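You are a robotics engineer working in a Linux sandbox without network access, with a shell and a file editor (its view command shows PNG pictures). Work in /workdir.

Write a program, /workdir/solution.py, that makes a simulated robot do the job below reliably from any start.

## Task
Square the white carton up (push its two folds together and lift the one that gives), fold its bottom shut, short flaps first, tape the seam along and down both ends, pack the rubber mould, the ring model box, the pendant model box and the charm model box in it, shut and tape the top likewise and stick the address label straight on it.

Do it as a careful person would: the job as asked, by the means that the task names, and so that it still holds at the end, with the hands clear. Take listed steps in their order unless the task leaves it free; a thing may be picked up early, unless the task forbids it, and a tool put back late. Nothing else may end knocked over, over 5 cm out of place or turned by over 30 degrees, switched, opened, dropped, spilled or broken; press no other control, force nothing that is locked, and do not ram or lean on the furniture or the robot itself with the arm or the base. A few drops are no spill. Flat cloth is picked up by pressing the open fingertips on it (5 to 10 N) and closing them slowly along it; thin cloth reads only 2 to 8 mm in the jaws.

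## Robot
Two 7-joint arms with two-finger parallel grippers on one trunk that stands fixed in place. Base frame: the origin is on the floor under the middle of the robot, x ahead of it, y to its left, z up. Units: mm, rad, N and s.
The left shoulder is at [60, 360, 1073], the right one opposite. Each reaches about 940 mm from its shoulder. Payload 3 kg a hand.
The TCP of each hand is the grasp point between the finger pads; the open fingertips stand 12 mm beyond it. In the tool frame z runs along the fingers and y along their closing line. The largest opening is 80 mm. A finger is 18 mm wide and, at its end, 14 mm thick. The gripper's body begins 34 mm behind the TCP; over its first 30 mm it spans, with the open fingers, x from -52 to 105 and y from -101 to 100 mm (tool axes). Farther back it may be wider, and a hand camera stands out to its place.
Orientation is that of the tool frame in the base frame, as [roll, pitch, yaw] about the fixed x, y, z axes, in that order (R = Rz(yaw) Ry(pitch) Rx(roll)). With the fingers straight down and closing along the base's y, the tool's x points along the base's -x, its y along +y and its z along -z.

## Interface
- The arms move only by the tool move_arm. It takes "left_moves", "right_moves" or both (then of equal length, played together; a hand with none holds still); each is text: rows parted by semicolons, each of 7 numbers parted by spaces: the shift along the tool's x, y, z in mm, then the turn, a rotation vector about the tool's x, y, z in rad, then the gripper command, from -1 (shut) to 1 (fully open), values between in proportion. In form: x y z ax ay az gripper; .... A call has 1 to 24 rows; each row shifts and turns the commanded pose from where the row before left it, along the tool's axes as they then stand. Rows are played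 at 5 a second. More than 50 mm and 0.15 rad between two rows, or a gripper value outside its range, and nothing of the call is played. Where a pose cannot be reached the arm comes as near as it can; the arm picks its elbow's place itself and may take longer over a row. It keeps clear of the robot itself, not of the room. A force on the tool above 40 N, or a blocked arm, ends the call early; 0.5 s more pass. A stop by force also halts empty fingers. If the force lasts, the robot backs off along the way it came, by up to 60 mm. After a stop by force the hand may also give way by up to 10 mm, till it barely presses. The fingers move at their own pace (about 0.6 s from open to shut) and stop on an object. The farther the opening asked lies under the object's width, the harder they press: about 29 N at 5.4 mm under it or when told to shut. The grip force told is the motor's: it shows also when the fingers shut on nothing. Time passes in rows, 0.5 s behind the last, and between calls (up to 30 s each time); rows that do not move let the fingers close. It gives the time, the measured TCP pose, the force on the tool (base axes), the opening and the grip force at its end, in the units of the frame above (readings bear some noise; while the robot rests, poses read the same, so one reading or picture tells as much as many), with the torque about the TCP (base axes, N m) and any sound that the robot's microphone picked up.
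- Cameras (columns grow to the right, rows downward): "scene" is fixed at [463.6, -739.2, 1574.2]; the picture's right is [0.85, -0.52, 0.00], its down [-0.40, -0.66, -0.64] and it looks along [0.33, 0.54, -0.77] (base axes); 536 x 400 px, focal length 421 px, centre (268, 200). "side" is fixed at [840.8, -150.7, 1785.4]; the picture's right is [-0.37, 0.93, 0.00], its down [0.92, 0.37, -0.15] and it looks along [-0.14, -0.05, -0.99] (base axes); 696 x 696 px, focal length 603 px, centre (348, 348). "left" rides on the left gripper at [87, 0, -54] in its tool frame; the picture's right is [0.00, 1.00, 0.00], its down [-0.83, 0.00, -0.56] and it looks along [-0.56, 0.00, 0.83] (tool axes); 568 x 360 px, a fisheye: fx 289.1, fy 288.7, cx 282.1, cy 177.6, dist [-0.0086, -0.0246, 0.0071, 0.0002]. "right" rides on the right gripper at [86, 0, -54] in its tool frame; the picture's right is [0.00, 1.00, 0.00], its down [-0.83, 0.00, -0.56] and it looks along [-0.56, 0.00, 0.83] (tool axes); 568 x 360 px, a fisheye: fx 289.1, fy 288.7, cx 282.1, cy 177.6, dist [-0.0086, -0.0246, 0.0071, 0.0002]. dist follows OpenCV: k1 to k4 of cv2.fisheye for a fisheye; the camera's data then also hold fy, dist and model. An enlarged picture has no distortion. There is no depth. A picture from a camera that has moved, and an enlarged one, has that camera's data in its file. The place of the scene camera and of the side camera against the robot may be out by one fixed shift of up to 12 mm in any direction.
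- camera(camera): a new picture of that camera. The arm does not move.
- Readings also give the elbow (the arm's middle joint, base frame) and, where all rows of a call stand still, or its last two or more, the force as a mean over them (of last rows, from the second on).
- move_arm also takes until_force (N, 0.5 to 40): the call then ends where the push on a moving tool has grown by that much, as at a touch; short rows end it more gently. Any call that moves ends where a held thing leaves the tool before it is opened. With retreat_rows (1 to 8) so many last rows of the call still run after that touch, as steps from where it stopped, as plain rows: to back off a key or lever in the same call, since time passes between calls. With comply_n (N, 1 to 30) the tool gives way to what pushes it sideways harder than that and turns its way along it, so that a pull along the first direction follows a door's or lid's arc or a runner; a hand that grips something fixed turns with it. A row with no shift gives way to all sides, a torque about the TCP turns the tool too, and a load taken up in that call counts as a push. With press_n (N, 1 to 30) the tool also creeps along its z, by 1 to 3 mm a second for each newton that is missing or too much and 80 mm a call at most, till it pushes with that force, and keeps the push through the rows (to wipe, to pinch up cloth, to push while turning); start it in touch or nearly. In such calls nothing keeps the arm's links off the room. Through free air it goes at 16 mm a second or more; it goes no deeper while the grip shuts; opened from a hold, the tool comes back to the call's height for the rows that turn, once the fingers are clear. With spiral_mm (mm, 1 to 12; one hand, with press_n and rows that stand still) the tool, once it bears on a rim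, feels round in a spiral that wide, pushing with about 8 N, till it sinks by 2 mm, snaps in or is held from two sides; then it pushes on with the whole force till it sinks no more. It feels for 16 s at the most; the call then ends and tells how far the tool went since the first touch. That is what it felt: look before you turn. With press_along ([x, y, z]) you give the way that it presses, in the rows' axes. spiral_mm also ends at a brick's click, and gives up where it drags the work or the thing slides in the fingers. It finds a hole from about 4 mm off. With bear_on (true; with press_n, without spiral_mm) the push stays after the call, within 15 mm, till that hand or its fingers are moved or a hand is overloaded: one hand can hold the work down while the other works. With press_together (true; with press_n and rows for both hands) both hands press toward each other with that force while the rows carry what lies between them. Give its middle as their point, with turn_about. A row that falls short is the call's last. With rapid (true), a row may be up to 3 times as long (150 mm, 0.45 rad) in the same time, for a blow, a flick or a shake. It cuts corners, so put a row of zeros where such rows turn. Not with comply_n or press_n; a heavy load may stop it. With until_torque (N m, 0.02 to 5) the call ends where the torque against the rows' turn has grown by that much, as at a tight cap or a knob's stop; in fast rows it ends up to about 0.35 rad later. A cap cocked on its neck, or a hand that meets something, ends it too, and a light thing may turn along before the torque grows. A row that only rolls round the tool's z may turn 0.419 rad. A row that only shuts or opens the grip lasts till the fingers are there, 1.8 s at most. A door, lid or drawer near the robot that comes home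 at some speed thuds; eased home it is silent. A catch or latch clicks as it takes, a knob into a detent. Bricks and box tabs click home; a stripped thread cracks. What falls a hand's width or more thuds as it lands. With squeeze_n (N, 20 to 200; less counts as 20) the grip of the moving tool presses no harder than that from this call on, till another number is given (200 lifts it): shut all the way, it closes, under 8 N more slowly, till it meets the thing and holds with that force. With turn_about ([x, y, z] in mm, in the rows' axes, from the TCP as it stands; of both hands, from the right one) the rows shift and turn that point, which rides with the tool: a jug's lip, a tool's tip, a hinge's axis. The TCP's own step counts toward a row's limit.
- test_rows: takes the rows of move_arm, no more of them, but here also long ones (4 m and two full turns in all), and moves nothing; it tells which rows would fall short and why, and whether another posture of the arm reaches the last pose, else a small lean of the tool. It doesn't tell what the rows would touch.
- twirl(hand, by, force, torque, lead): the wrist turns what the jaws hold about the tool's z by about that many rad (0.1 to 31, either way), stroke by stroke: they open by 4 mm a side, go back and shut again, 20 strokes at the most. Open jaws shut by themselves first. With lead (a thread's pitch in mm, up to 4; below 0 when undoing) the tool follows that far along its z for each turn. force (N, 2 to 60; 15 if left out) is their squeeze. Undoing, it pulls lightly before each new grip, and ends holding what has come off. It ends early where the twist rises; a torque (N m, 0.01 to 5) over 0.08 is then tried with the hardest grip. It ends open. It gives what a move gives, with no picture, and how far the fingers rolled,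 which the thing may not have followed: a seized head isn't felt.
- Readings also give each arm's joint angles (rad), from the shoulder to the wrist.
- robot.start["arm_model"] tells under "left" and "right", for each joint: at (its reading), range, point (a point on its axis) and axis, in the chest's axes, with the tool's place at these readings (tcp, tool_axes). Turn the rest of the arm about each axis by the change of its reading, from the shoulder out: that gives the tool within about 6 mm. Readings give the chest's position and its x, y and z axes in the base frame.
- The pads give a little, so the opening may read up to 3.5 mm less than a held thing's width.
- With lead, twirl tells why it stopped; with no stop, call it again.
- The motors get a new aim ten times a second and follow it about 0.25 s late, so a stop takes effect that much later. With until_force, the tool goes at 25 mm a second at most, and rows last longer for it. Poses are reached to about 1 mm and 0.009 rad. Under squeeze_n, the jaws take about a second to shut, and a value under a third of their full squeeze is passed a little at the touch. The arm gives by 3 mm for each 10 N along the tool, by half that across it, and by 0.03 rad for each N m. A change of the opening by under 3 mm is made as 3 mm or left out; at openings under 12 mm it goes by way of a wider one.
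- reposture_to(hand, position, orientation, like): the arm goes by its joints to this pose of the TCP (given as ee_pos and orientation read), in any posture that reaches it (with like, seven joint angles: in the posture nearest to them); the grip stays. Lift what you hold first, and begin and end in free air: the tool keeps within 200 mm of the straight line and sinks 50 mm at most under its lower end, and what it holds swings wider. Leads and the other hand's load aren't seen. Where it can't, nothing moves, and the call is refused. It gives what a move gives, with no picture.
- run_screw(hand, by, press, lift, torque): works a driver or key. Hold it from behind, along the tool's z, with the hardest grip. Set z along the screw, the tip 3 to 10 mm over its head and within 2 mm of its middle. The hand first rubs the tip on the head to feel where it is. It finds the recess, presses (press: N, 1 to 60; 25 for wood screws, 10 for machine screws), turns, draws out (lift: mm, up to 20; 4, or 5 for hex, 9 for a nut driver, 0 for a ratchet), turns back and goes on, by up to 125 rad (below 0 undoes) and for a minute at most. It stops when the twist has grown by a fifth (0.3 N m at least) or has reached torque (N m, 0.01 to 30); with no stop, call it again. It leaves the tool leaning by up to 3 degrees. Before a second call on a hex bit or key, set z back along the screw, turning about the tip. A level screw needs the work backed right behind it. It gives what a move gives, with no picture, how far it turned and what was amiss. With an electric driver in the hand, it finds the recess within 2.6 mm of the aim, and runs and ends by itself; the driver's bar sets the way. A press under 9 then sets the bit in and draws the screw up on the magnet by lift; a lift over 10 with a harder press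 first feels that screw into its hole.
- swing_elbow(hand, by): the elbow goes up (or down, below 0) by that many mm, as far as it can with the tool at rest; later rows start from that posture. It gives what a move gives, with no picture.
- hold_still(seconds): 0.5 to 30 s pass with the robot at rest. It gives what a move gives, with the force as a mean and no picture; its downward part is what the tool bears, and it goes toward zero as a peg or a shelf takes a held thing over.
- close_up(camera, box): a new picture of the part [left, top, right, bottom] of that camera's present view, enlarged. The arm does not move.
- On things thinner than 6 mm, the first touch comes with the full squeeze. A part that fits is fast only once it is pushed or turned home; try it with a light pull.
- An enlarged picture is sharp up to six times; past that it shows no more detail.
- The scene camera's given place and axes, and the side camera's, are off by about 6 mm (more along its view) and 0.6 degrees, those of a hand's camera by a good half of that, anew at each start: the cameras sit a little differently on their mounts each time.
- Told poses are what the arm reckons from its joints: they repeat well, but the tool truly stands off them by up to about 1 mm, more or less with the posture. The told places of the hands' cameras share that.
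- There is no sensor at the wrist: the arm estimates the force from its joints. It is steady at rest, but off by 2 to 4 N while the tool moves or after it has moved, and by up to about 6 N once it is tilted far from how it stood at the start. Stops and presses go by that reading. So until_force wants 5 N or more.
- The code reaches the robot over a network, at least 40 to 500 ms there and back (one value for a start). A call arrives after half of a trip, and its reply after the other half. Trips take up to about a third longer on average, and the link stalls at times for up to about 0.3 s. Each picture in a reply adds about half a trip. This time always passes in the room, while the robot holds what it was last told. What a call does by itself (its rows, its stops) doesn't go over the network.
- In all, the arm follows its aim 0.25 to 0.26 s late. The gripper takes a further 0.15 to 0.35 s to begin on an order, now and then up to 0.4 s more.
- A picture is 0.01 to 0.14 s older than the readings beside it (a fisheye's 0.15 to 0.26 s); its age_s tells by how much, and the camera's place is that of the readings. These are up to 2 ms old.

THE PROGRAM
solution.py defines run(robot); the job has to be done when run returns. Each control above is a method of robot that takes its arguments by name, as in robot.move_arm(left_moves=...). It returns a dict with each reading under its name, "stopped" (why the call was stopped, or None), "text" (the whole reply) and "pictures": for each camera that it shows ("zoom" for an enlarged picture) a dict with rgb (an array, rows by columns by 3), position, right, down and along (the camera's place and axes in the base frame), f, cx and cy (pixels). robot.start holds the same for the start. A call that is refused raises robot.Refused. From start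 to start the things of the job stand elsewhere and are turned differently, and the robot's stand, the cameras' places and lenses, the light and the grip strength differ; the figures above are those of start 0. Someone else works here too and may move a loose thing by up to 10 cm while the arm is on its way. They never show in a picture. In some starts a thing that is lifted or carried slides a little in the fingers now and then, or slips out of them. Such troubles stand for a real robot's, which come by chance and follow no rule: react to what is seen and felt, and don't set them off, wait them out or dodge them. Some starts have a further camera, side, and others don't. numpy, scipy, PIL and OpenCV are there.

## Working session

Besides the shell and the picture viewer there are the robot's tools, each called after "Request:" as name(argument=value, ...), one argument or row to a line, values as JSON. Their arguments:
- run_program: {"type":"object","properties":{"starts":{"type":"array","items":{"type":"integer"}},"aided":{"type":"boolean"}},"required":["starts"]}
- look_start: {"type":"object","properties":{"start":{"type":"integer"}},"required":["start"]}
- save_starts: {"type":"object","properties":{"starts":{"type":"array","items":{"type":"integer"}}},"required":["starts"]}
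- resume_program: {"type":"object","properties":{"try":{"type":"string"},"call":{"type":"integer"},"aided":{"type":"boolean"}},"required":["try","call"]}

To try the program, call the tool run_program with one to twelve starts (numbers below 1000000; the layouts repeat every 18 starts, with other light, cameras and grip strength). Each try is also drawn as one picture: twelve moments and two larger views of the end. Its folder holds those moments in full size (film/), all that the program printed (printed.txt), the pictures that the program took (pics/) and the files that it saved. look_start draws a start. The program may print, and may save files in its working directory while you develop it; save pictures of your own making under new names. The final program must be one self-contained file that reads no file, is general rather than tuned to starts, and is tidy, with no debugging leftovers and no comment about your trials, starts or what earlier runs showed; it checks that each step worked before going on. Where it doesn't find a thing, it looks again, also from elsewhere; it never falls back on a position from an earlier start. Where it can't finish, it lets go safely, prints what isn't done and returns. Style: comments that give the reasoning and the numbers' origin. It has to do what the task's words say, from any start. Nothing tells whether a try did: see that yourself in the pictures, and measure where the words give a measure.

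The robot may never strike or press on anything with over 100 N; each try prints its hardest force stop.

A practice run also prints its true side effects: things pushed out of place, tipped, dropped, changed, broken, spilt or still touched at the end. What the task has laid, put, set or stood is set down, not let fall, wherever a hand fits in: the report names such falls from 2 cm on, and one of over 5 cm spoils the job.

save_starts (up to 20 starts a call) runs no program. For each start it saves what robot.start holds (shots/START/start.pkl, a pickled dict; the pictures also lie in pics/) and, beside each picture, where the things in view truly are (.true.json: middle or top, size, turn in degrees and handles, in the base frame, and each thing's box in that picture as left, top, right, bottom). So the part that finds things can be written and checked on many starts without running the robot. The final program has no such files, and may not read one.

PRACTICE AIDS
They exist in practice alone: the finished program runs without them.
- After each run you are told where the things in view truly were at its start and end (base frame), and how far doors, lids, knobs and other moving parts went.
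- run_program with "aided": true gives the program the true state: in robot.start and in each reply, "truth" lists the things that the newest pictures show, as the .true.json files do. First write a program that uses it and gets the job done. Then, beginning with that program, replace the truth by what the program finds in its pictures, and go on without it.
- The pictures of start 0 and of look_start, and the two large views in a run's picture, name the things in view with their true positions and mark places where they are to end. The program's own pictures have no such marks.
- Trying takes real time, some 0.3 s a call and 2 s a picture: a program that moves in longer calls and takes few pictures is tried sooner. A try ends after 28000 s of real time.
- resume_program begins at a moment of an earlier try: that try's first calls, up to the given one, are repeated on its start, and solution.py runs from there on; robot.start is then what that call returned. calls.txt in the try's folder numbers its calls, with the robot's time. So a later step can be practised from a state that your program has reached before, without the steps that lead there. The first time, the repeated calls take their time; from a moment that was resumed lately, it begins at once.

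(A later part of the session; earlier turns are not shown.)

```bash
cd /workdir && cat src/g_job.py
```

```text
# ---------------------------------------------------------------- the job

def close(a, b, mm, degrees):
    return max(a.gap(b) / (mm, np.radians(degrees))) < 1


def check(worked, complaint):
    if not worked:
        raise Trouble(complaint)


class Job:
    """The steps of the job. Each begins from what it sees, so it can be tried again after trouble."""

    def __init__(self, robot):
        self.rig = Rig(robot)
        self.eyes = Eyes(self.rig)
        self.planner = Planner(self.rig, self.eyes)
        self.work = self.site = None    # what the carton was last placed for, and where
        self.held = {}                  # for a laden hand, the thing's name and the grasp on it
        self.homeless = []              # the goods for which there is no other place just now
        self.jammed = False             # whether a short flap would not pass the long ones
        self.strips = 0                 # how many ends are taped
        self.used = []                  # the goods once packed, the feeder once empty
        self.steps = [("find the things", self.eyes.survey),
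                      ("square the carton up", self.erect),
                      ("stand the carton bottom up", self.stand_up),
                      ("fold the bottom shut", self.fold),
                      ("tape the bottom", lambda: self.tape(1, FLIPPING)),
                      ("turn the carton over", self.turn_over),
                      *[("pack the " + name, lambda name=name: self.pack(name)) for name in GOODS],
                      ("fold the top shut", self.fold),
                      ("tape the top", lambda: self.tape(2, ADDRESSING)),
                      ("stick the label on", self.address)]

    @property
    def carton(self):
        return self.eyes.places["carton"]

    def loose(self):
        return [name for name in GOODS if name not in self.used]

    # ------------------------------------------------------------ keeping track

    def review(self):
        """Looks at all the things again, as they may have been moved or have slipped from a hand."""
        eyes = self.eyes
        for name in THINGS:
            if name in self.loose() and name not in self.rig.room and eyes.sees_packed(name):
                self.used.append(name)
            if name not in self.used:
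                hand = "right" if name in ("carton", "gun") else "left"
                self.rig.park(OTHER[hand])
                # What the carton hides just now is sought again when its turn comes.
                with suppress(*[Trouble] * (name != "carton")):
                    eyes.find(name, hand, [])
                    if name in GOODS and name in eyes.lifted:
                        eyes.find_face(name, hand)

    def confirm(self, pictures):
        """Measures the carton afresh; the work planned only holds if it is about where it was."""
        expected = self.carton
        seen = self.eyes.recognise("carton", pictures)
        check(seen and close(expected, seen, 25, 8), "the carton is not as expected")
        return pictures

    def take_stand(self, paths, opening):
        """Brings hands to the starts of their paths on the carton, the nearer one first."""
        for hand in sorted(paths, key=lambda hand: norm(self.rig.aim[hand].p - self.carton.p)):
            self.rig.grip(hand, opening)
            self.rig.travel(hand, self.carton @ sparse(paths[hand]))

    def hover(self, hand, name, grasps, onward=lambda grasp: []):
        """Brings a hand over the best of some grasps() on a thing; gives it in the thing's frame.

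        Things may be moved while the arm is on its way, so the hand stops short, where its
        camera sees the whole thing, and seeks it again.
        """
        self.rig.park(OTHER[hand])
        for _ in range(4):
            place = self.eyes.places[name]
            paths = [place @ [before(grasp), grasp] + onward(grasp) for grasp in grasps()]
            check(paths, "there is no room to grasp the %s" % name)
            grasp = place.inverse() @ self.rig.travel(hand, *paths)[1]
            seen = self.eyes.recognise(name, [self.eyes.shoot(hand)])
            if seen and close(place, seen, 10, 8):
                self.rig.go(hand, [seen @ grasp + z * Z for z in (80, 35)], step=20)
                return grasp
            if not seen:
                self.eyes.find(name, hand, [])
        raise Trouble("the %s does not stay in one place" % name)

    def withdraw(self):
        """Takes both hands off the work, and sets down what they still hold."""
        rig, eyes, self.site = self.rig, self.eyes, None
        rig.note(rig.robot.hold_still(seconds=2))       # jaws that have lost their load need that to shut
        for hand in HANDS:
            if hand in self.held and rig.opening(hand) < 10:
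                del self.held[hand]
                rig.load[hand] = None
            if rig.load[hand] is None:
                rig.grip(hand, max(rig.jaws[hand], 40))
        low = [hand for hand in HANDS if eyes.top and rig.aim[hand].p[2] < eyes.top + 240]
        if low:
            # Level hands may have the carton between them, so they draw back before they rise.
            clear = {hand: rig.aim[hand].back(20 * (rig.aim[hand].R[2, 2] > -0.3)) for hand in low}
            rig.move({hand: [pose, pose + (eyes.top + 250 - pose.p[2]) * Z] for hand, pose in clear.items()}, step=10)
        for hand, (name, grasp) in list(self.held.items()):
            rig.park(OTHER[hand])
            self.put(hand, name, grasp, [eyes.places[name]])

    # ------------------------------------------------------------ moving things about

    def bring(self, *works):
        """Slides the carton to a place that suits some work, and clears the goods from there."""
        placed = self.site and self.work in works and close(self.carton, self.site, 25, 8)
        if self.site and not placed:
            self.review()
        shape = self.carton.inverse() @ self.rig.room["carton"]
        stuck = [name for name in self.loose() if name in self.homeless or not self.grasps("left", name)]
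        if not placed:
            self.work, self.site = self.planner.site(self.carton, shape, works, stuck)
        work = self.work

        def easy():
            return self.planner.ease([self.carton], shape, work, np.ones(1), 0.12)

        site = self.carton if placed and easy() else self.site
        needed = carried(site.p, site.R, np.vstack([filled(shape), work.balls])) + (0, 0, 0, work.berth - 4)
        for _ in range(10):
            way = self.planner.slide(self.carton, site, shape, stuck)
            swept = np.vstack([needed, *carried(*stacked(way), filled(shape))])
            for name in self.loose():
                if name not in stuck and clearance(swept, self.rig.room[name]) < 4:
                    self.set_aside(name, swept)
            if close(self.carton, site, 4, 2) or close(self.carton, site, 8, 4) and easy():
                self.homeless = []
                return
            self.drag(way)
        raise Trouble("the carton does not follow the hand")

    def drag(self, way):
        """Slides the carton by an upright flap, or else by bearing on it."""
        rig, eyes = self.rig, self.eyes
        pinch = eyes.skew and pinching(eyes.upper)
        grasps = pinch or (dragging(LID)[1::2] if eyes.skew else dragging(12))      # a pad on each long flap
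        rig.grip("right", 40 if pinch else 80)
        grasp = self.hover("right", "carton", lambda: grasps, lambda grasp: [pose @ grasp for pose in way])
        rig.go("right", self.carton @ grasp + 4 * Z, step=15)
        if pinch:
            rig.grip("right", 0, squeeze_n=200)
            rig.shift("right", 3 * Z)
        else:
            # A carton that stands on its flaps has them bent under by the drag of 10 N.
            rig.bear("right", 6 if eyes.lower is OPEN else 10)
        grasp = self.carton.inverse() @ rig.aim["right"]
        path = subdivide([[pose @ grasp for pose in way]], 12, 0.05 if pinch else 0.02)[0][1:]
        if not pinch:
            # Two pads slip if they twist a carton on the spot; one that slides in circles turns freely.
            path = [pose + 10 * turn(Z, 45 * i) @ X for i, pose in enumerate(path)] + path[-1:]
        rig.go("right", path)
        rig.grip("right", 40 if pinch else 80)
        rig.shift("right", 130 * Z)
        eyes.place("carton", way[-1])
        eyes.find("carton", "right", [eyes.shoot("right")])

    def access(self, hand, poses, *ignored):
        """The room (mm, up to 15) that an open hand has on its way to each of some grasps."""
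        rig, paths = self.rig, [[before(pose), pose + 70 * Z, pose + 35 * Z, pose] for pose in poses]
        room = clearance(carried(*stacked(sum(paths, [])), OPEN_HAND), rig.obstacles("bench", *ignored))
        ease = rig.arms[hand].postures(paths, rig.obstacles(), 16)[1]
        return np.minimum(room.reshape(-1, 4).min(1), 100 * ease - 8).clip(None, 15)

    def grasps(self, hand, name, least=0):
        """The ways in which a hand can take one of the goods, best first; it is the right that packs.

        The hand's balls are some 6 mm too big, so at need the room may be as little as least.
        """
        ways = holds(self.eyes.things[name].size, hand == "right")
        room = self.access(hand, self.eyes.places[name] @ ways, name).clip(None, 8)
        order = np.argsort(np.linspace(0, 6, len(ways)) - room)[:12]
        return [ways[i] for i in order if room[i] > np.clip(room.max() - 2, least, 0)]

    def pick(self, hand, name, grasps, opening, squeeze):
        """Lifts a thing by one of some grasps(); gives the hand's pose in the thing's frame."""
        rig, eyes = self.rig, self.eyes
        for _ in range(4):
            rig.grip(hand, opening)
            grasp = self.hover(hand, name, grasps)
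            size = eyes.things[name].size
            if not rig.go(hand, eyes.places[name] @ grasp, until_force=7):
                eyes.lifted.add(name)
                rig.grip(hand, 0, squeeze_n=squeeze)
                if abs(rig.opening(hand) - size @ np.abs(grasp.R[:, 1]).round()) < 7:
                    if name in GOODS and on_edge(size) and grasp.R[2, 0] < -0.5:
                        eyes.things[name], grasp = GOODS[name], laid_flat(size, grasp)
                    self.held[hand], rig.load[hand] = (name, grasp), filled(grasp.inverse() @ eyes.things[name].bulk)
                    del rig.room[name]
                    rig.shift(hand, 130 * Z, step=25)
                    return grasp
                rig.grip(hand, opening)
            rig.shift(hand, 130 * Z)
        raise Trouble("the %s could not be picked up" % name)

    def let_go(self, hand):
        self.rig.grip(hand, min(self.rig.opening(hand) + 14, 80))
        self.rig.load[hand] = None
        self.eyes.lifted.discard(self.held.pop(hand)[0])

    def put(self, hand, name, grasp, places):
        """Stands the held thing at the best of some places on the bench."""
        rig = self.rig
        pose = rig.travel(hand, *[[place @ grasp + z * Z for z in (110, 0)] for place in places])[1]
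        rig.go(hand, pose + 40 * Z, step=25)
        rig.touch(hand, -55 * Z, 5)
        self.let_go(hand)
        self.eyes.place(name, pose @ grasp.inverse())
        rig.shift(hand, 60 * Z)
        rig.jaws[hand] = 80
        rig.go(hand, before(pose))
        self.eyes.find(name, hand, [self.eyes.shoot(hand)])

    def set_aside(self, name, swept, hand_over=False):
        """Moves one of the goods out of the way of some balls, and before it any that hem it in.

        To hand it over, it goes where the right hand can take it for packing.
        """
        eyes, place = self.eyes, self.eyes.places[name]
        for other in self.loose():
            beside = 0 < norm(eyes.places[other].p - place.p) < 150
            if beside and not self.grasps("left", name) and self.grasps("left", other):
                self.set_aside(other, [*swept, vec(*place.p, 90)])
        grasp = self.pick("left", name, lambda: self.grasps("left", name, -6), 80, 20)
        near = vec(450, 0 if hand_over else 300, 0)
        # The last margin is just more than half the diagonal of the largest of the goods.
        places = [Pose(p, turn(Z, yaw) @ place.R) for margin, stride in ((80, 3), (58, 3), (46, 2))
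                  for p in eyes.free_spots(near, margin, swept)[:20 * stride:stride]
                  for yaw in (0, -45, 45, -90, 90)]
        room = self.access("left", [place @ grasp for place in places]) if places else vec(-9)
        if room.max() < 0:
            self.homeless.append(name)
            raise Trouble("the bench has no room for the %s" % name)
        if hand_over:
            taken = sum([place @ holds(GOODS[name].size, True)[:2] for place in places], [])
            room = np.minimum(room, self.access("right", taken).reshape(-1, 2).max(1))
        self.put("left", name, grasp, [places[i] for i in np.flatnonzero(room > room.max() - 2)[:8]])

    # ------------------------------------------------------------ setting the carton up

    def erect(self):
        if not self.eyes.skew:
            self.bring(ERECTING)
            self.square()
            self.lock()
        self.eyes.find("carton", "left", self.look_into_mouth())
        check(abs(self.eyes.skew - 90) < 15, "the carton does not stay square")

    def look_into_mouth(self):
        return [self.eyes.look("left", self.carton.p, self.carton.yaw + 55, 380, 45)]

    def square(self):
        """Pushes the two folds together and lifts the right one; ends with that hand holding the carton square."""
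        rig, eyes = self.rig, self.eyes
        self.take_stand({hand: [beside_fold(hand, 110)] + [squaring(hand, a) for a in OPENING] for hand in HANDS}, 50)
        self.confirm([eyes.shoot(hand) for hand in HANDS])
        flat = self.carton
        rig.move({hand: flat @ [beside_fold(hand, 30), beside_fold(hand, 5)] for hand in HANDS}, step=20)
        # The left fold is only 7 mm high, so that hand feels for the bench.
        low = (rig.touch("left", -15 * Z).p - (flat @ beside_fold("left", -3)).p) * Z
        rig.move({"left": [flat @ beside_fold("left", 0) + low, flat @ squaring("left", 0) + low],
                  "right": flat @ [beside_fold("right", 0), squaring("right", 0) + 5 * X]}, step=5)
        # Where the right hand feels the carton against the left tells its length to the millimetre.
        slack = {"left": low, "right": rig.touch("right", flat.R @ X * -15).p - (flat @ squaring("right", 0)).p}
        rig.move({hand: [flat @ squaring(hand, a) + slack[hand] for a in OPENING] for hand in HANDS}, step=4)
        rig.bear("right", 25, rig.aim["right"].R[:, 2], 40)
        eyes.lower, eyes.upper, eyes.skew = OPEN, OPEN, 90
        lying = eyes.place("carton", flat @ LYING)
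        rig.go("left", [rig.aim["left"] + lying.R @ by for by in (vec(-15, 0, 0), vec(-40, 20, 0))], step=8)
        rig.shift("left", 180 * Z)

    def lock(self):
        """Folds one short flap in, which keeps the walls from springing back; it only fits a square carton."""
< truncated lines 283-344 >
...ip("right", 80)
            gap = FLAP * (sin(eyes.upper[2]) - sin(eyes.upper[0])) / 2
            rig.go("right", self.carton @ holding_short_flaps(gap), step=12)
            self.fold_long_flap("left", 1)
        self.stand_by_flaps(1)
        if eyes.upper[3] < FOLDED:
            self.fold_long_flap("right", 3)
        self.stand_by_flaps(3)

    def crease(self):
        """Overbends the short flaps; each springs back by half, far enough in for one hand to hold both."""
        rig, eyes = self.rig, self.eyes
        for _ in range(7):
            self.take_stand({"left": sum(folding("left"), []),
                             "right": holding_short_flaps() + creasing(1) + creasing(-1)}, 70)
            pictures = self.confirm([eyes.shoot(hand) for hand in HANDS])
            angle, k = min((eyes.flap(k, pictures), k) for k in (0, 2))
            if angle > 49:
                return
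            # The short flaps pass the long ones by 2 mm, which a lean of 1.6 degrees uses up.
            if self.jammed or eyes.upper[1::2].max() > 1.6:
                self.spread()
                continue
            path = self.carton @ creasing(1 - k, angle)
            rig.grip("right", 0)
            rig.go("right", path[:2])
            self.jammed = rig.go("right", path[2:-1], step=6, until_force=28)
            check(not self.jammed, "a short flap is caught on a long one")
            rig.go("right", [path[-1], self.carton @ holding_short_flaps()[0]])
            eyes.expect(k, 58)
        raise Trouble("the short flaps do not stay in")

    def spread(self):
        """Bends both long flaps outward at once, so that each hand holds the carton against the other."""
        self.take_stand({hand: spreading(hand) for hand in HANDS}, 70)
        self.rig.move({hand: self.carton @ (spreading(hand) + spreading(hand)[::-1]) for hand in HANDS}, step=8)
        self.eyes.expect([1, 3], -6)
        self.jammed = False

    def fold_long_flap(self, hand, k):
        """Folds a long flap flat. It springs back by half, which still keeps the short flaps down."""
        rig = self.rig
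        approach, first, second, back = self.carton @ list(folding(hand, self.eyes.upper[k]))
        rig.go(hand, approach[1:-1], step=25)
        rig.go(hand, approach[-1:] + first, step=5)
        if hand == "left":
            rig.shift("right", 130 * Z, step=15)
            rig.shift("right", self.carton.R @ vec(0, -100, 40))
        rig.go(hand, second, step=8)
        rig.go(hand, back)
        self.eyes.expect([0, 2, k], (87, 87, 45))

    def stand_by_flaps(self, k):
        self.take_stand({hand: sum(folding(hand), []) for hand in HANDS}, 70)
        pictures = self.confirm([self.eyes.shoot(hand) for hand in HANDS])
        check(self.eyes.flap(k, pictures) > FOLDED, "a long flap does not stay in")

    def tape(self, strips, next_work):
        rig, eyes = self.rig, self.eyes
        if self.strips < strips:
            if "gun" in eyes.lifted:
                self.right_gun()
            self.bring(*SEALING)
            self.pick("right", "gun", lambda: [HANDLE], 60, 200)
            rig.travel("right", self.carton @ sparse(sum(taping(self.work.onward), [])),
                       beside=self.carton @ holding_long_flaps())
            self.confirm([eyes.look("left", self.carton.p + 60 * Z, self.carton.yaw - 50, 400, 55)])
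            self.draw_tape()
            self.strips += 1
            self.put("right", "gun", HANDLE, [eyes.places["gun"]])
        self.check_tape(-1, eyes.look("left", self.carton.p, self.carton.yaw - 25, 380, 50))
        # A hand only gets round to see the far wall once the carton is nearer.
        self.bring(next_work)
        rig.park("left")
        rig.travel("right", [self.carton @ PEERING])
        self.check_tape(1, eyes.shoot("right"))

    def right_gun(self):
        """A dropped gun may stand on edge, so that its red core doesn't show from above."""
        rig, eyes = self.rig, self.eyes
        rig.park("left")
        rig.grip("right", 80)
        for _ in range(4):
            was = eyes.places["gun"]
            pictures = [eyes.look("right", was @ (60 * X), was.yaw, 400, 10)]
            gun = eyes.find("gun", "right", pictures)
            if shown(pictures, gun @ CORE @ disc(25), "red").mean() > 0.5:
                eyes.things["gun"] = THINGS["gun"]
                eyes.lifted.discard("gun")
                return
            if close(was, gun, 30, 15):
                way = gun @ tipping()
                rig.travel("right", [way[0].back(70)] + way)
                check(not rig.go("right", way[0], until_force=7), "the jaws do not get round the gun's roll")
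                rig.grip("right", 0, squeeze_n=20)
                rig.go("right", way, step=6)
                rig.grip("right", 80)
                rig.go("right", way[-1].back(70), step=8)
        raise Trouble("the gun does not lie on its side")

    def check_tape(self, end, picture):
        self.confirm([picture])
        if not self.eyes.taped(end, picture):
            self.strips -= 1
            raise Trouble("the tape does not run along the seam and down both ends")

    def start_tape(self, stroke):
        """Rolls up the far wall; the tape has caught there once it is heard to unwind."""
        rig, outward, clear = self.rig, self.carton.R[:, 0], self.rig.aim["right"]
        rig.sounds.clear()
        for deeper in (0, 6, 12):
            rig.go("right", [pose + -deeper * outward for pose in stroke], step=7)
            if rig.heard("rip"):
                return
            rig.go("right", [clear + 54 * Z, clear], step=7)
        raise Trouble("the tape does not catch on the carton")

    def roller_lag(self):
        """How far the carton holds the roller above where it was sent."""
        return ((self.rig.pose("right") @ GUN_GRIP.inverse()).p - (self.rig.aim["right"] @ GUN_GRIP.inverse()).p)[2]

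    def press_roller(self):
        """Shifts the gun along its length till the roller bears on the lid with 10 N; gives that shift.

        The force reading errs by as much as the tape needs to stick. The arm's give tells it
        better, 0.45 mm for each newton.
        """
        rig, shift = self.rig, 0
        if self.roller_lag() > 9:       # it may be caught on the flaps' ends; a hop frees it
            rig.go("right", [rig.aim["right"] + 24 * Z, rig.aim["right"]], step=5)
        for _ in range(3):
            missing = np.clip(4.5 - self.roller_lag(), -4, 4)
            if abs(missing) < 1:
                break
            rig.shift("right", missing * rig.aim["right"].R @ GUN_GRIP.R[0], step=3)
            shift += missing
        return shift

    def draw_tape(self):
        """One strip from the far wall to the near one, while the left hand holds the carton."""
        rig, eyes, carton, onward = self.rig, self.eyes, self.carton, self.work.onward
        ahead = carton.R[:, 0]
        slide = onward * ahead
        parts, steady = iter(carton @ taping(onward)), (carton + slide) @ steadying()
        deeper, inward = 0, 0

        def draw(path=None, step=7):
            rig.go("right", [pose + (inward - deeper * pose.R[:, 0]) for pose in path or next(parts)], step=step)

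        # The pads land wide apart, as one that caught a flap's edge would drag the carton aside.
        self.take_stand({"left": helping_to_tape(onward)}, 80)
        _, over, down = carton @ holding_long_flaps()
        rig.go("left", [over, down + 15 * Z], step=12)
        rig.jaws["left"] = 70
        rig.go("left", down, step=4)
        draw(step=20)
        self.start_tape(next(parts))
        draw()
        deeper = self.press_roller()
        draw()
        if onward:
            # The left hand drags the carton; the roller eases off, to spare it the friction.
            lifted = {"left": rig.aim["left"] + -2 * Z, "right": rig.aim["right"] + 4 * Z}
            rig.move({hand: [pose, pose + slide] for hand, pose in lifted.items()}, step=10)
            eyes.place("carton", carton + slide)
        rig.go("left", steady[:3], step=25)
        draw()
        # The carton may have lagged or been pulled back, and the roller has to clear its corner.
        eyes.expect(range(4), SHUT)
        eyes.recognise("carton", [eyes.shoot("left")])
        inward = (self.carton.p - carton.p - slide) @ ahead * ahead
        rig.go("left", [pose + inward for pose in steady[3:]], step=20)
        rig.bear("left", 14)
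        inward -= 5 * ahead
        draw()
        start = rig.aim["right"].p - inward
        for _ in range(3):
            if self.roller_lag() > 5:
                rig.shift("right", -5 * ahead, step=5)
        with suppress(Trouble):     # a weak grip gives way at less, but at enough for the tape
            rig.bear("right", 7, ahead, 14)
        inward = rig.aim["right"].p - start
        draw()
        rig.sounds.clear()
        for pose in next(parts):
            if not rig.heard("snap"):
                draw([pose])
        draw(step=15)
        rig.go("left", steady[:1:-1], step=25)

    # ------------------------------------------------------------ packing

    def pack(self, name):
        """Makes two stacks by turns. In the task's order each thing ends 15 mm above the other
        stack, which the camera has to clear."""
        rig, eyes = self.rig, self.eyes
        if name in self.used:
            return
        count = list(GOODS).index(name)
        side = 1 - 2 * (count % 2)
        height, doubt = sum(thing.size[2] for thing in list(GOODS.values())[count::-2]), 14
        if eyes.lifted & set(self.used):    # what has fallen in may lie anywhere, so only the lid sets a limit
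            height, doubt = 0, SHORT_CREASE - DEEPEST - 6
        self.bring(FILLING)
        for _ in range(3):
            if self.grasps("right", name) and not on_edge(eyes.things[name].size):
                break
            self.set_aside(name, [], hand_over=True)
        self.pick("right", name, lambda: self.grasps("right", name), 80, 20)
        check(any(self.stow(side, height, doubt, aside) for aside in (0, -4, 4)), "the hand does not fit in")
        check(eyes.sees_packed(name), "the %s is not seen in the carton" % name)
        self.used.append(name)

    def stow(self, side, height, doubt, aside):
        """Lowers the held thing onto its stack and lets go; tells whether it got there."""
        rig, eyes = self.rig, self.eyes
        self.confirm([eyes.look("right", self.carton @ vec(0, 25 * side, 60), self.carton.yaw + 90 * side, 310, 10)])
        path = rig.travel("right", self.carton @ packing(side, height, aside))
        check(rig.opening("right") > 20, "one of the goods slipped from the hand")
        rig.go("right", path[1], step=25)
        if not rig.go("right", path[2:-1], step=5, until_force=12):
            rig.go("right", path[-1], step=5, until_force=8)
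        arrived = rig.pose("right").p[2] < path[-1].p[2] + doubt
        if arrived:
            self.let_go("right")
        rig.go("right", [pose for pose in path[::-1] if pose.p[2] > rig.aim["right"].p[2]], step=15)
        return arrived

    # ------------------------------------------------------------ the label

    def address(self):
        if "feeder" not in self.used:
            self.bring(ADDRESSING)
            self.take_label()
        if self.rig.load["left"] is not None:
            self.lay_label()
        self.smooth_label()

    def take_label(self):
        rig, eyes, way = self.rig, self.eyes, OFFERED @ peeling()
        rig.grip("left", 60)
        self.hover("left", "feeder", lambda: way[:1], lambda _: eyes.places["feeder"] @ way)
        feeder = eyes.places["feeder"]
        rig.go("left", feeder @ way[:2], step=10)
        rig.grip("left", 0, squeeze_n=200)
        rig.go("left", feeder @ way[2:], step=8)
        bare = shown([eyes.shoot("left")], feeder @ OFFERED @ brick(40, 40, 0), "dark")
        check(bare.mean() > 0.5, "the label stays on the feeder")
        rig.load["left"] = filled(boxes((-38, 38, -60, 0, 0, 100)))
        self.used.append("feeder")

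    def lay_label(self):
        """The glue clings to a finger, so the right hand holds the label down while the left draws away."""
        rig, eyes = self.rig, self.eyes
        rig.travel("left", self.carton @ LABEL @ sparse(sum(labelling(), [])))
        rig.grip("right", 30)
        self.confirm([eyes.look("right", self.carton.p, self.carton.yaw + 110, 340, 40)])
        label = self.carton @ LABEL
        lay, leave = label @ labelling()
        rig.go("left", lay, step=6)
        rig.go("right", rig.travel("right", label @ dabbing(40, 30), beside=leave)[1], step=20)
        rig.bear("right", 12)
        rig.grip("left", 10)
        rig.load["left"] = None
        rig.go("left", leave, step=1.5)
        rig.shift("left", label.R @ vec(-45, 0, 45))
        rig.shift("right", 60 * Z)

    def smooth_label(self):
        """Dabs the label down all over, as wiping would drag the carton; then checks it by its red band."""
        rig, label = self.rig, self.carton @ LABEL
        rig.park("left")
        rig.travel("right", label @ (dabbing(48) + dabbing(-48)))
        for x, opening in ((-4, 30), (-34, 30), (-50, 44), (26, 44), (42, 44)):
            down = label @ dabbing(x)[1]
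            rig.jaws["right"] = opening
            rig.go("right", [down + 25 * Z, down], step=12)
            rig.bear("right", 12)
            rig.shift("right", 30 * Z)
        rig.jaws["right"] = 80
        rig.shift("right", 100 * Z)
        pictures = self.confirm([self.eyes.look("right", self.carton.p, label.yaw, 320, 25)])
        seen, share = locate(boxes((-20, -7, -33, 33, 0, 1)), self.carton @ LABEL, pictures, "red", 10)
        check(share > 0.4 and close(seen, self.carton @ LABEL, 20, 5), "the label does not lie straight on the lid")

    # ------------------------------------------------------------ seeing it through

    def attempt(self, step):
        """Tries a step up to eight times, with a fresh look round after each trouble; tells if it worked."""
        for again in range(8):
            try:
                if again:
                    self.withdraw()
                if again and self.work:
                    self.review()
                step()
                return True
            except Exception as trouble:
                print("Trouble:", trouble)
        return False

    def leave_off(self):
        for action in (self.withdraw, lambda: self.rig.park("left"), lambda: self.rig.park("right")):
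            try:
                action()
            except (Trouble, self.rig.robot.Refused) as trouble:
                print("Trouble:", trouble)


def run(robot):
    job = Job(robot)
    while job.steps and job.attempt(job.steps[0][1]):
        job.steps.pop(0)
    job.leave_off()
    print("Not done: " + "; ".join(name for name, _ in job.steps) if job.steps else "Done.")
```

```bash
cd /workdir && sed -n 280,346p src/g_job.py
```

```text
    def lock(self):
        """Folds one short flap in, which keeps the walls from springing back; it only fits a square carton."""
        rig, eyes = self.rig, self.eyes
        for _ in range(6):
            pictures = self.look_into_mouth()
            if not eyes.recognise("carton", pictures):
                pictures = [eyes.look("left", self.carton.p, self.carton.yaw + 20, 420, 35)]
                check(eyes.recognise("carton", pictures), "the carton did not open")
            if eyes.flap(2, pictures) > 35:
                break
            if abs(eyes.skew - 90) > 1.5:
                rig.shift("right", -WIDTH * cos(eyes.skew) * self.carton.R[:, 0], step=3)
                continue
            rig.grip("left", 0)
            path = rig.travel("left", self.carton @ locking())
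            rig.go("left", path[1], step=25)
            rig.go("left", path[2:], step=6)
            rig.go("left", path[::-1], step=25)
            eyes.expect(2, 52)
        rig.go("right", [rig.aim["right"] + self.carton.R @ by for by in (vec(6, 10, 0), vec(40, 40, 0))], step=5)
        rig.shift("right", 100 * Z)

    def roll(self, axis, angle, shape, grasp):
        """Turns the carton between both hands; gives the pose in which that leaves it."""
        rig, carton = self.rig, self.carton
        axis = carton.R @ axis
        approach, carry, retreat = ({hand: rolling(hand, carton, axis, angle, shape, grasp)[k] for hand in HANDS}
                                    for k in range(3))
        self.take_stand({hand: carton.inverse() @ (approach[hand] + carry[hand] + retreat[hand]) for hand in HANDS}, 40)
        check(not rig.move({hand: approach[hand][:2] for hand in HANDS}, until_force=12),
              "a hand met something beside the carton")
        idle = (rig.force("left") - rig.force("right")) @ axis
        rig.move({hand: approach[hand][2:] for hand in HANDS}, step=4)
        check((rig.force("left") - rig.force("right")) @ axis > idle + 4, "the carton is not between the hands")
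        rig.move(carry, step=15, angle=0.1)
        rig.move(retreat, step=10, angle=0.1)
        return rolled(carton, axis, angle, shape)

    def look_over(self):
        eyes = self.eyes
        eyes.find("carton", "left", [eyes.look(hand, self.carton.p, -SIDE[hand] * 50) for hand in HANDS])

    def stand_up(self):
        if self.carton.R[2, 2] < 0.5:
            self.eyes.place("carton", self.roll(*STANDING_UP))
        self.look_over()

    def turn_over(self):
        eyes = self.eyes
        if eyes.lower is OPEN:
            self.bring(FLIPPING)
            carton = self.roll(*TURNING_OVER)
            eyes.lower, eyes.upper, eyes.skew = SHUT, OPEN, 90
            eyes.place("carton", carton @ Pose(0 * Z, turn(Y, 180)))
        self.look_over()

    # ------------------------------------------------------------ shutting and taping an end

    def fold(self):
        rig, eyes = self.rig, self.eyes
        self.bring(*SEALING)
        if eyes.upper[1] < FOLDED:
            self.crease()
            rig.grip("right", 80)
            gap = FLAP * (sin(eyes.upper[2]) - sin(eyes.upper[0])) / 2
            rig.go("right", self.carton @ holding_short_flaps(gap), step=12)
```

```bash
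cd /workdir && cat src/b_arm.py
```

```text
# ---------------------------------------------------------------- the arms

# The gripper as balls in its tool frame, from its stated outline: palm, the palm's corners,
# the block on its back, camera, guiding grip, wrist, and the fingers half open.
HAND_BALLS = np.array(
    [(0, y, -68, 32) for y in (-70, -35, 0, 35, 70)]
    + [(0, y, z, 19) for y in (-86, 86) for z in (-51, -88)]
    + [(-36, 0, -58, 24), (92, 0, -63, 21), (-42, 42, -135, 25)]
    + [(0, 0, z, 48) for z in (-125, -165, -205, -250)]
    + [(0, y, z, 10) for y in (-35, 35) for z in (2, -20)], float)
OPEN_HAND = np.vstack([HAND_BALLS[:-4], [(0, y * k, z, 10) for y, z in ((46, 4), (54, -20)) for k in (-1, 1)]])


def room_for(poses):
    """What a hand and its wrist take up at some poses, with a margin, as boxes."""
    return [pose @ boxes((-85, 85, -85, 85, -340, -40))[0] for pose in poses]


class Arm:
    """Kinematics of one arm, for many postures at once.

    The robot follows rows with the least joint motion, so a path is only as good as the
    posture it starts in. This model plays paths through in advance to choose that posture.
    """

    def __init__(self, start, hand):
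        model = start["arm_model"][hand]
        chest = Pose(start["chest position"], np.array(start["chest axes"]).T)
        self.zero = np.array(model["at"])
        self.low, self.high = np.array(model["range"]).T
        self.points = chest @ np.array(model["point"])
        self.axes = unit(np.array(model["axis"]) @ chest.R.T)
        self.cross = np.array([np.cross(np.eye(3), axis) for axis in self.axes])
        tool_axes = Rotation.from_matrix(np.array(model["tool_axes"]).T).as_matrix()
        self.tool = chest @ Pose(model["tcp"], tool_axes)
        self.shoulder = self.points[1]
        self.side = np.sign(self.shoulder[1])
        self.refused = []       # postures that the robot would not take

    def forward(self, q):
        """Tool place and axes, joint points and joint axes for postures q (n, 7)."""
        R, shift = np.tile(np.eye(3), (len(q), 1, 1)), np.zeros((len(q), 3))
        points, joint_axes = np.empty((2, len(q), 7, 3))
        for i, cross in enumerate(self.cross):
            points[:, i], joint_axes[:, i] = R @ self.points[i] + shift, R @ self.axes[i]
            a = (q[:, i] - self.zero[i])[:, None, None]
            R = R @ (np.eye(3) + np.sin(a) * cross + (1 - np.cos(a)) * (cross @ cross))
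            shift = points[:, i] - R @ self.points[i]
        return R @ self.tool.p + shift, R @ self.tool.R, points, joint_axes

    def follow(self, q, p, R, steps, stops=True):
        """Moves postures to tool poses by damped least squares; gives them with their ease.

        Ease is the least room, in rad or the like, before anything limits the arm.
        With stops, a joint halts 0.1 rad short of its end and the others take over.
        """
        free = np.ones(q.shape, bool)
        for _ in range(steps):
            at, turned, points, joint_axes = self.forward(q)
            # Metres and rad, with a rad of the tool counted as 0.3 m.
            error = np.hstack([(p - at) / 1000, 0.3 * rotvec(R @ turned.transpose(0, 2, 1))])
            J = np.dstack([np.cross(joint_axes, at[:, None] - points) / 1000, 0.3 * joint_axes])
            J *= free[:, :, None]
            square = J.transpose(0, 2, 1) @ J + 1e-5 * np.eye(6)
            change = (J @ np.linalg.solve(square, error[:, :, None]))[:, :, 0]
            q = q + change * 0.4 / np.maximum(np.abs(change).max(1, keepdims=True), 0.4)
            if stops:
                free &= (q > self.low + 0.1) & (q < self.high - 0.1)
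                q = np.clip(q, self.low + 0.1, self.high - 0.1)
        elbow = points[:, 3] - self.shoulder
        housing = points[:, 5] - 80 * self.side * joint_axes[:, 5] - self.shoulder
        room = np.column_stack([
            np.minimum(q - self.low, self.high - q),
            np.maximum(q[:, 3] - 0.47, 0) ** 2 - 0.01,            # reach to spare, in 100 mm
            8 * np.sqrt(np.linalg.eigvalsh(square)[:, 0]) - 0.1,  # singular postures
            (elbow[:, 2] + 170) / 300,                            # elbow near the table
            (elbow[:, 1] * self.side + 240) / 300,                # elbow near the other arm
            (norm(housing) - 215) / 60,                           # wrist near the shoulder
            np.where(norm(error) > 0.003, -1, 1), *[norm(q - each) - 0.3 for each in self.refused]])
        return q, room.min(1)

    def balls(self, q, load=None):
        """Hand, load, wrist housing, forearm and upper arm as balls, for postures q.

        The housing reaches 125 mm along the sixth joint's axis, toward the other arm.
        """
        p, R, points, joint_axes = self.forward(q)
        held = HAND_BALLS if load is None else np.vstack([HAND_BALLS, load])
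        housing = points[:, 5:6] - self.side * joint_axes[:, 5:6] * vec(-20, 30, 80)[:, None]
        links = np.hstack([np.linspace(points[:, 5], points[:, 3], 6, axis=1)[:, 1:],
                           np.linspace(points[:, 2], points[:, 1], 4, axis=1)])
        return np.hstack([carried(p, R, held), np.insert(housing, 3, 49, axis=2), np.insert(links, 3, 60, axis=2)])

    def play(self, q, p, R, blocks, work):
        """Plays paths (one for each posture) through; gives the least ease along each.

        A gap of 50 mm between forearm and room counts as much as a rad at a joint.
        work is a further obstacle, given in the frame of each path's start.
        """
        ease = np.full(len(q), 1.0)
        for i in range(p.shape[1]):
            q, now = self.follow(q, p[:, i], R[:, i], 4)
            forearm = self.balls(q)[:, -12:-4]
            gap = clearance(forearm, blocks)
            forearm[..., :3] = (forearm[..., :3] - p[:, :1]) @ R[:, 0]
            gap = np.minimum(gap, clearance(forearm, work))
            ease = np.minimum(ease, np.minimum(now, gap / 50))
        return ease

    def postures(self, paths, blocks, tries, like=None, work=()):
        """For each of several equally long paths, the best starting posture and its ease."""
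        seeds = np.random.default_rng(0).uniform(
            [-1.5, -0.8, -1.5, 1, -2.5, 0, -3.4], [1.5, 1.4, 1.5, 2.8, 2.5, 3, 1.9], (tries, 7))
        if like is not None:
            seeds[0] = like
        p = np.repeat([[pose.p for pose in path] for path in paths], tries, axis=0)
        R = np.repeat([[pose.R for pose in path] for path in paths], tries, axis=0)
        q = self.follow(np.tile(seeds, (len(paths), 1)), p[:, 0], R[:, 0], 18, False)[0]
        middle = (self.low + self.high) / 2
        q, ease = self.follow(middle + wrap(q - middle, 2 * np.pi), p[:, 0], R[:, 0], 4)
        fit = ease > 0
        if fit.any():
            ease[fit] = self.play(q[fit], p[fit], R[fit], blocks, work)
        # Past 0.45 more ease buys nothing, so the shorter way there decides.
        score = ease if like is None else np.minimum(ease, 0.45) - 0.02 * norm(q - like)
        best = score.reshape(-1, tries).argmax(1) + tries * np.arange(len(paths))
        return q[best], ease[best]


class Rig:
    """The two arms, commanded by poses in the base frame."""

    def __init__(self, robot):
        self.robot = robot
        self.arms = {hand: Arm(robot.start, hand) for hand in HANDS}
        # The plate that the arms stand on, and their columns up to the shoulders.
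        self.trunk = np.vstack([boxes((-300, 100, -400, 400, -900, -333), (-75, 75, -75, 75, -333, 0)) + arm.shoulder
                                for arm in self.arms.values()])
        self.reading = robot.start
        # Rows count from the commanded pose, which under load is not the measured one.
        self.aim = {hand: self.pose(hand) for hand in HANDS}
        self.jaws = {hand: self.opening(hand) for hand in HANDS}
        self.load = {hand: None for hand in HANDS}
        self.room = {}
        self.sounds = []

    def pose(self, hand):
        R = Rotation.from_euler("xyz", self.reading[hand + "_orientation"]).as_matrix()
        return Pose(self.reading[hand + "_ee_pos"], R)

    def force(self, hand):
        return vec(*self.reading[hand + "_force"])

    def opening(self, hand):
        return self.reading[hand + "_opening"]

    def joints(self, hand):
        return vec(*self.reading[hand + "_joint angles"])

    def obstacles(self, *ignored):
        return [box for name, shape in self.room.items() if name not in ignored for box in shape]

    def note(self, reading):
        self.reading = reading
        if reading.get("heard"):
            self.sounds.append(str(reading["heard"]))

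    def heard(self, sound):
        return any(sound in each for each in self.sounds)

    def row(self, hand, pose):
        change = self.aim[hand].inverse() @ pose
        self.aim[hand] = pose
        numbers = [*change.p, *rotvec(change.R), np.clip(self.jaws[hand] / 40 - 1, -1, 1)]
        return " ".join("%.4f" % number for number in numbers)

    def move(self, paths, step=40, angle=0.14, rest=0, **options):
        """Plays each hand's list of poses, together, at so many mm and rad a row.

        Tells whether a touch that was asked for (until_force) ended it.
        """
        fine = subdivide([[self.aim[hand]] + path for hand, path in paths.items()], step, angle)
        fine = [path[1:] + path[-1:] * rest for path in fine]
        for first in range(0, len(fine[0]), 24):
            rows = {hand + "_moves": ";".join(self.row(hand, pose) for pose in path[first:first + 24])
                    for hand, path in zip(paths, fine)}
            self.note(self.robot.move_arm(**rows, **options))
            stop = self.reading["stopped"]
            short = [hand for hand in paths if hand + " hand out of" in self.reading["text"]]
            # A stop leaves both hands at their measured poses.
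            for hand in (HANDS if stop else short):
                self.aim[hand] = self.pose(hand)
            if stop and "until_force" in options:
                return True
            if stop or short:
                raise Trouble(stop or "the %s arm did not reach its pose" % short[0])
        return False

    def go(self, hand, path, **options):
        return self.move({hand: path if isinstance(path, list) else [path]}, **options)

    def shift(self, hand, by, **options):
        return self.go(hand, self.aim[hand] + by, **options)

    def touch(self, hand, by, force=6):
        """Moves by at most so much, until the hand meets something; gives where it did."""
        if not self.shift(hand, by, step=2, until_force=force):
            raise Trouble("the %s hand did not feel what it went for" % hand)
        return self.pose(hand)

    def bear(self, hand, force, along=-Z, most=20):
        """Presses on, by so many mm at most, till the push has grown by about that force; gives the shift.

        The arm gives 0.35 mm or more for each newton, so these steps don't overshoot.
        """
        start, idle = self.aim[hand].p, self.force(hand)
        while norm(self.aim[hand].p - start) < most:
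            missing = force + (self.force(hand) - idle) @ along
            if missing < 0.2 * force:
                return self.aim[hand].p - start
            self.shift(hand, 0.35 * missing * along, step=2.5)
        raise Trouble("the %s hand found nothing to bear on" % hand)

    def grip(self, hand, opening, **options):
        """Jaws that snap onto a hard thing may jolt the arm into a stop, so they get a second go."""
        if opening != self.jaws[hand]:
            self.jaws[hand], pose = opening, self.aim[hand]
            try:
                self.go(hand, pose, **options)
            except Trouble:
                self.go(hand, pose, **options)

    def other_arm(self, hand):
        other = OTHER[hand]
        return self.arms[other].balls(self.joints(other)[None], self.load[other])

    def gaps(self, hand, q):
        """For postures q, the least room to spare; the robot wants 50 mm between its arms."""
        mine, theirs = self.arms[hand].balls(q, self.load[hand]), self.other_arm(hand)

        def between(a, b):
            a, b = a[:, :, None], b[:, None]
            return (norm(a[..., :3] - b[..., :3]) - a[..., 3] - b[..., 3]).min((1, 2))

        return np.min([clearance(mine, self.obstacles()), between(mine, theirs) - 50,
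                       between(mine[:, :-12], mine[:, -4:]) - 20, clearance(mine[:, :-12], self.trunk)], axis=0)

    def routes(self, hand, goal):
        """Joint paths to a posture, straight or by way of one other, best first."""
        arm, here = self.arms[hand], self.joints(hand)
        wanted = min(50, self.gaps(hand, np.array([here, goal])).min() - 5)
        spread = np.linspace(0, 0.9, 120)[:, None] * np.random.default_rng(0).normal(size=(120, 7))
        found = []
        for via in np.clip((here + goal) / 2 + spread, arm.low + 0.1, arm.high - 0.1):
            q = np.vstack([np.linspace(here, via, 16), np.linspace(via, goal, 16)])
            gap = self.gaps(hand, q).min()
            if gap >= wanted and via[3] > 0.7:
                yield [here, via, goal] if found else [here, goal]
            found.append((gap, via))
        gap, via = max(found, key=lambda each: each[0])
        if gap > min(15, wanted):
            yield [here, via, goal]

    def travel(self, hand, *paths, beside=()):
        """Goes through free air to the start of a path, in the posture that suits the path.

        Of several paths, the earlier the better, it takes one that comes easy; gives that path.
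        The posture leaves room for the other hand at the poses beside.
        """
        here = self.joints(hand)
        q, ease = self.arms[hand].postures(subdivide(paths, 25, 0.08), self.obstacles() + room_for(beside),
                                           max(24, 96 // len(paths)), here)
        ease = np.minimum(ease, self.gaps(hand, q) / 100)
        if ease.max() <= 0:
            raise Trouble("the %s arm cannot reach its work" % hand)
        score = np.minimum(ease, 0.3) - 0.02 * norm(q - here) - np.linspace(0, 0.2, len(paths))
        best = np.where(ease > 0, score, -np.inf).argmax()
        self.assume(hand, q[best])
        self.go(hand, paths[best][0])
        return paths[best]

    def assume(self, hand, goal):
        for _ in range(4):
            for route in self.routes(hand, goal):
                # The robot plans long joint moves by itself, in wide swings; hops of at most
                # 0.8 rad go straight, so they stay on the route that was checked.
                hops = [q for a, b in zip(route, route[1:])
                        for q in np.linspace(a, b, int(np.abs(b - a).max() / 0.8) + 2)[1:]]
                done = 0
                while done < len(hops) and self.hop(hand, hops[done]):
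                    done += 1
                if done == len(hops):
                    return
                if done:
                    break
        self.arms[hand].refused.append(goal)
        raise Trouble("the %s arm found no free way" % hand)

    def hop(self, hand, q):
        p, R = self.arms[hand].forward(q[None])[:2]
        try:
            self.note(self.robot.reposture_to(
                hand=hand, position=p[0].tolist(), like=q.tolist(),
                orientation=Rotation.from_matrix(R[0]).as_euler("xyz").tolist()))
        except self.robot.Refused:
            return False
        self.aim[hand] = self.pose(hand)
        if self.reading["stopped"]:
            raise Trouble(self.reading["stopped"])
        return True

    def park(self, hand):
        """Takes a hand up and aside, out of the other's way and view."""
        aside = Pose(vec(420, self.arms[hand].side * 500 - 120, 1180), lean(X, 0))
        if norm(self.aim[hand].p - aside.p) > 10:
            self.travel(hand, [aside])
```

```bash
cd /workdir && ls runs | tail -12; for s in 103 104; do echo == $s; ls runs/107_start$s; cat runs/107_start$s/printed.txt; wc -l runs/107_start$s/calls.txt; ls runs/107_start$s/pics | wc -l; done; df -h . | tail -1
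```

```text
106_start55
106_start56
106_start58
106_start60
107_start100
107_start101
107_start102
107_start103
107_start104
107_start105
107_start106
107_start107
== 103
calls.txt
film
film.png
pics
printed.txt
solution.py
Trouble: stopped (right hand): the held thing left the tool; the commanded pose is now the measured one
Trouble: the right arm cannot reach its work
Trouble: the right arm cannot reach its work
Trouble: the right arm cannot reach its work
Trouble: the right arm cannot reach its work
Trouble: the right arm cannot reach its work
Trouble: the right arm cannot reach its work
Trouble: the right arm cannot reach its work
Not done: tape the bottom; turn the carton over; pack the rubber mould; pack the ring model box; pack the pendant model box; pack the charm model box; fold the top shut; tape the top; stick the label on
474 runs/107_start103/calls.txt
178
== 104
calls.txt
film
film.png
pics
printed.txt
solution.py
Trouble: stopped in row 6 (right hand): the held thing left the tool; the commanded pose is now the measured one
Trouble: the hand does not fit in
Trouble: the hand does not fit in
Trouble: the hand does not fit in
Trouble: stopped (right hand): the held thing left the tool; the commanded pose is now the measured one
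Trouble: the hand does not fit in
Trouble: the hand does not fit in
Trouble: the hand does not fit in
Not done: pack the pendant model box; pack the charm model box; fold the top shut; tape the top; stick the label on
1476 runs/107_start104/calls.txt
380
/dev/vda        252G   11G   71G  14% /
```

View /workdir/runs/107_start104/film.png

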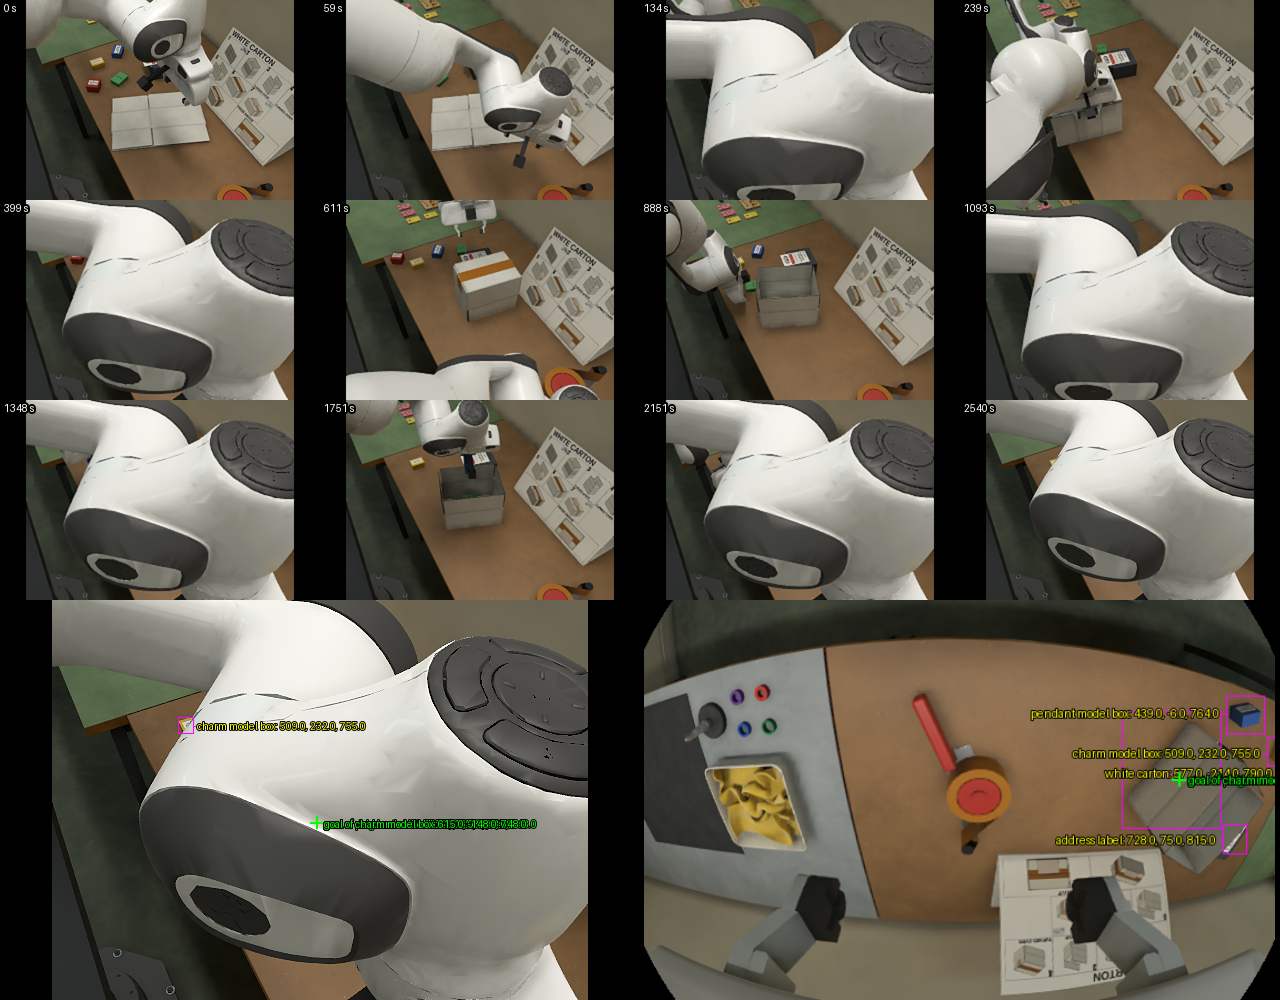

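```bash
cd /workdir && head -5 runs/107_start104/calls.txt; grep -n "left the tool" runs/107_start104/calls.txt | cut -c1-300; ls runs/107_start104/pics | head -20; ls runs/107_start104/film
```

```text
1 1.8 s reposture_to
2 2.5 s move_arm
3 3.8 s reposture_to
4 4.6 s move_arm
5 4.6 s camera
000_left.json
000_left.png
000_right.json
000_right.png
000_scene.json
000_scene.png
000_side.json
000_side.png
005_left.json
005_left.png
010_left.json
010_left.png
015_left.json
015_left.png
021_left.json
021_left.png
028_right.json
028_right.png
033_right.json
033_right.png
00_0s.png
01_59s.png
02_134s.png
03_239s.png
04_399s.png
05_611s.png
06_888s.png
07_1093s.png
08_1348s.png
09_1751s.png
10_2151s.png
11_2540s.png
```

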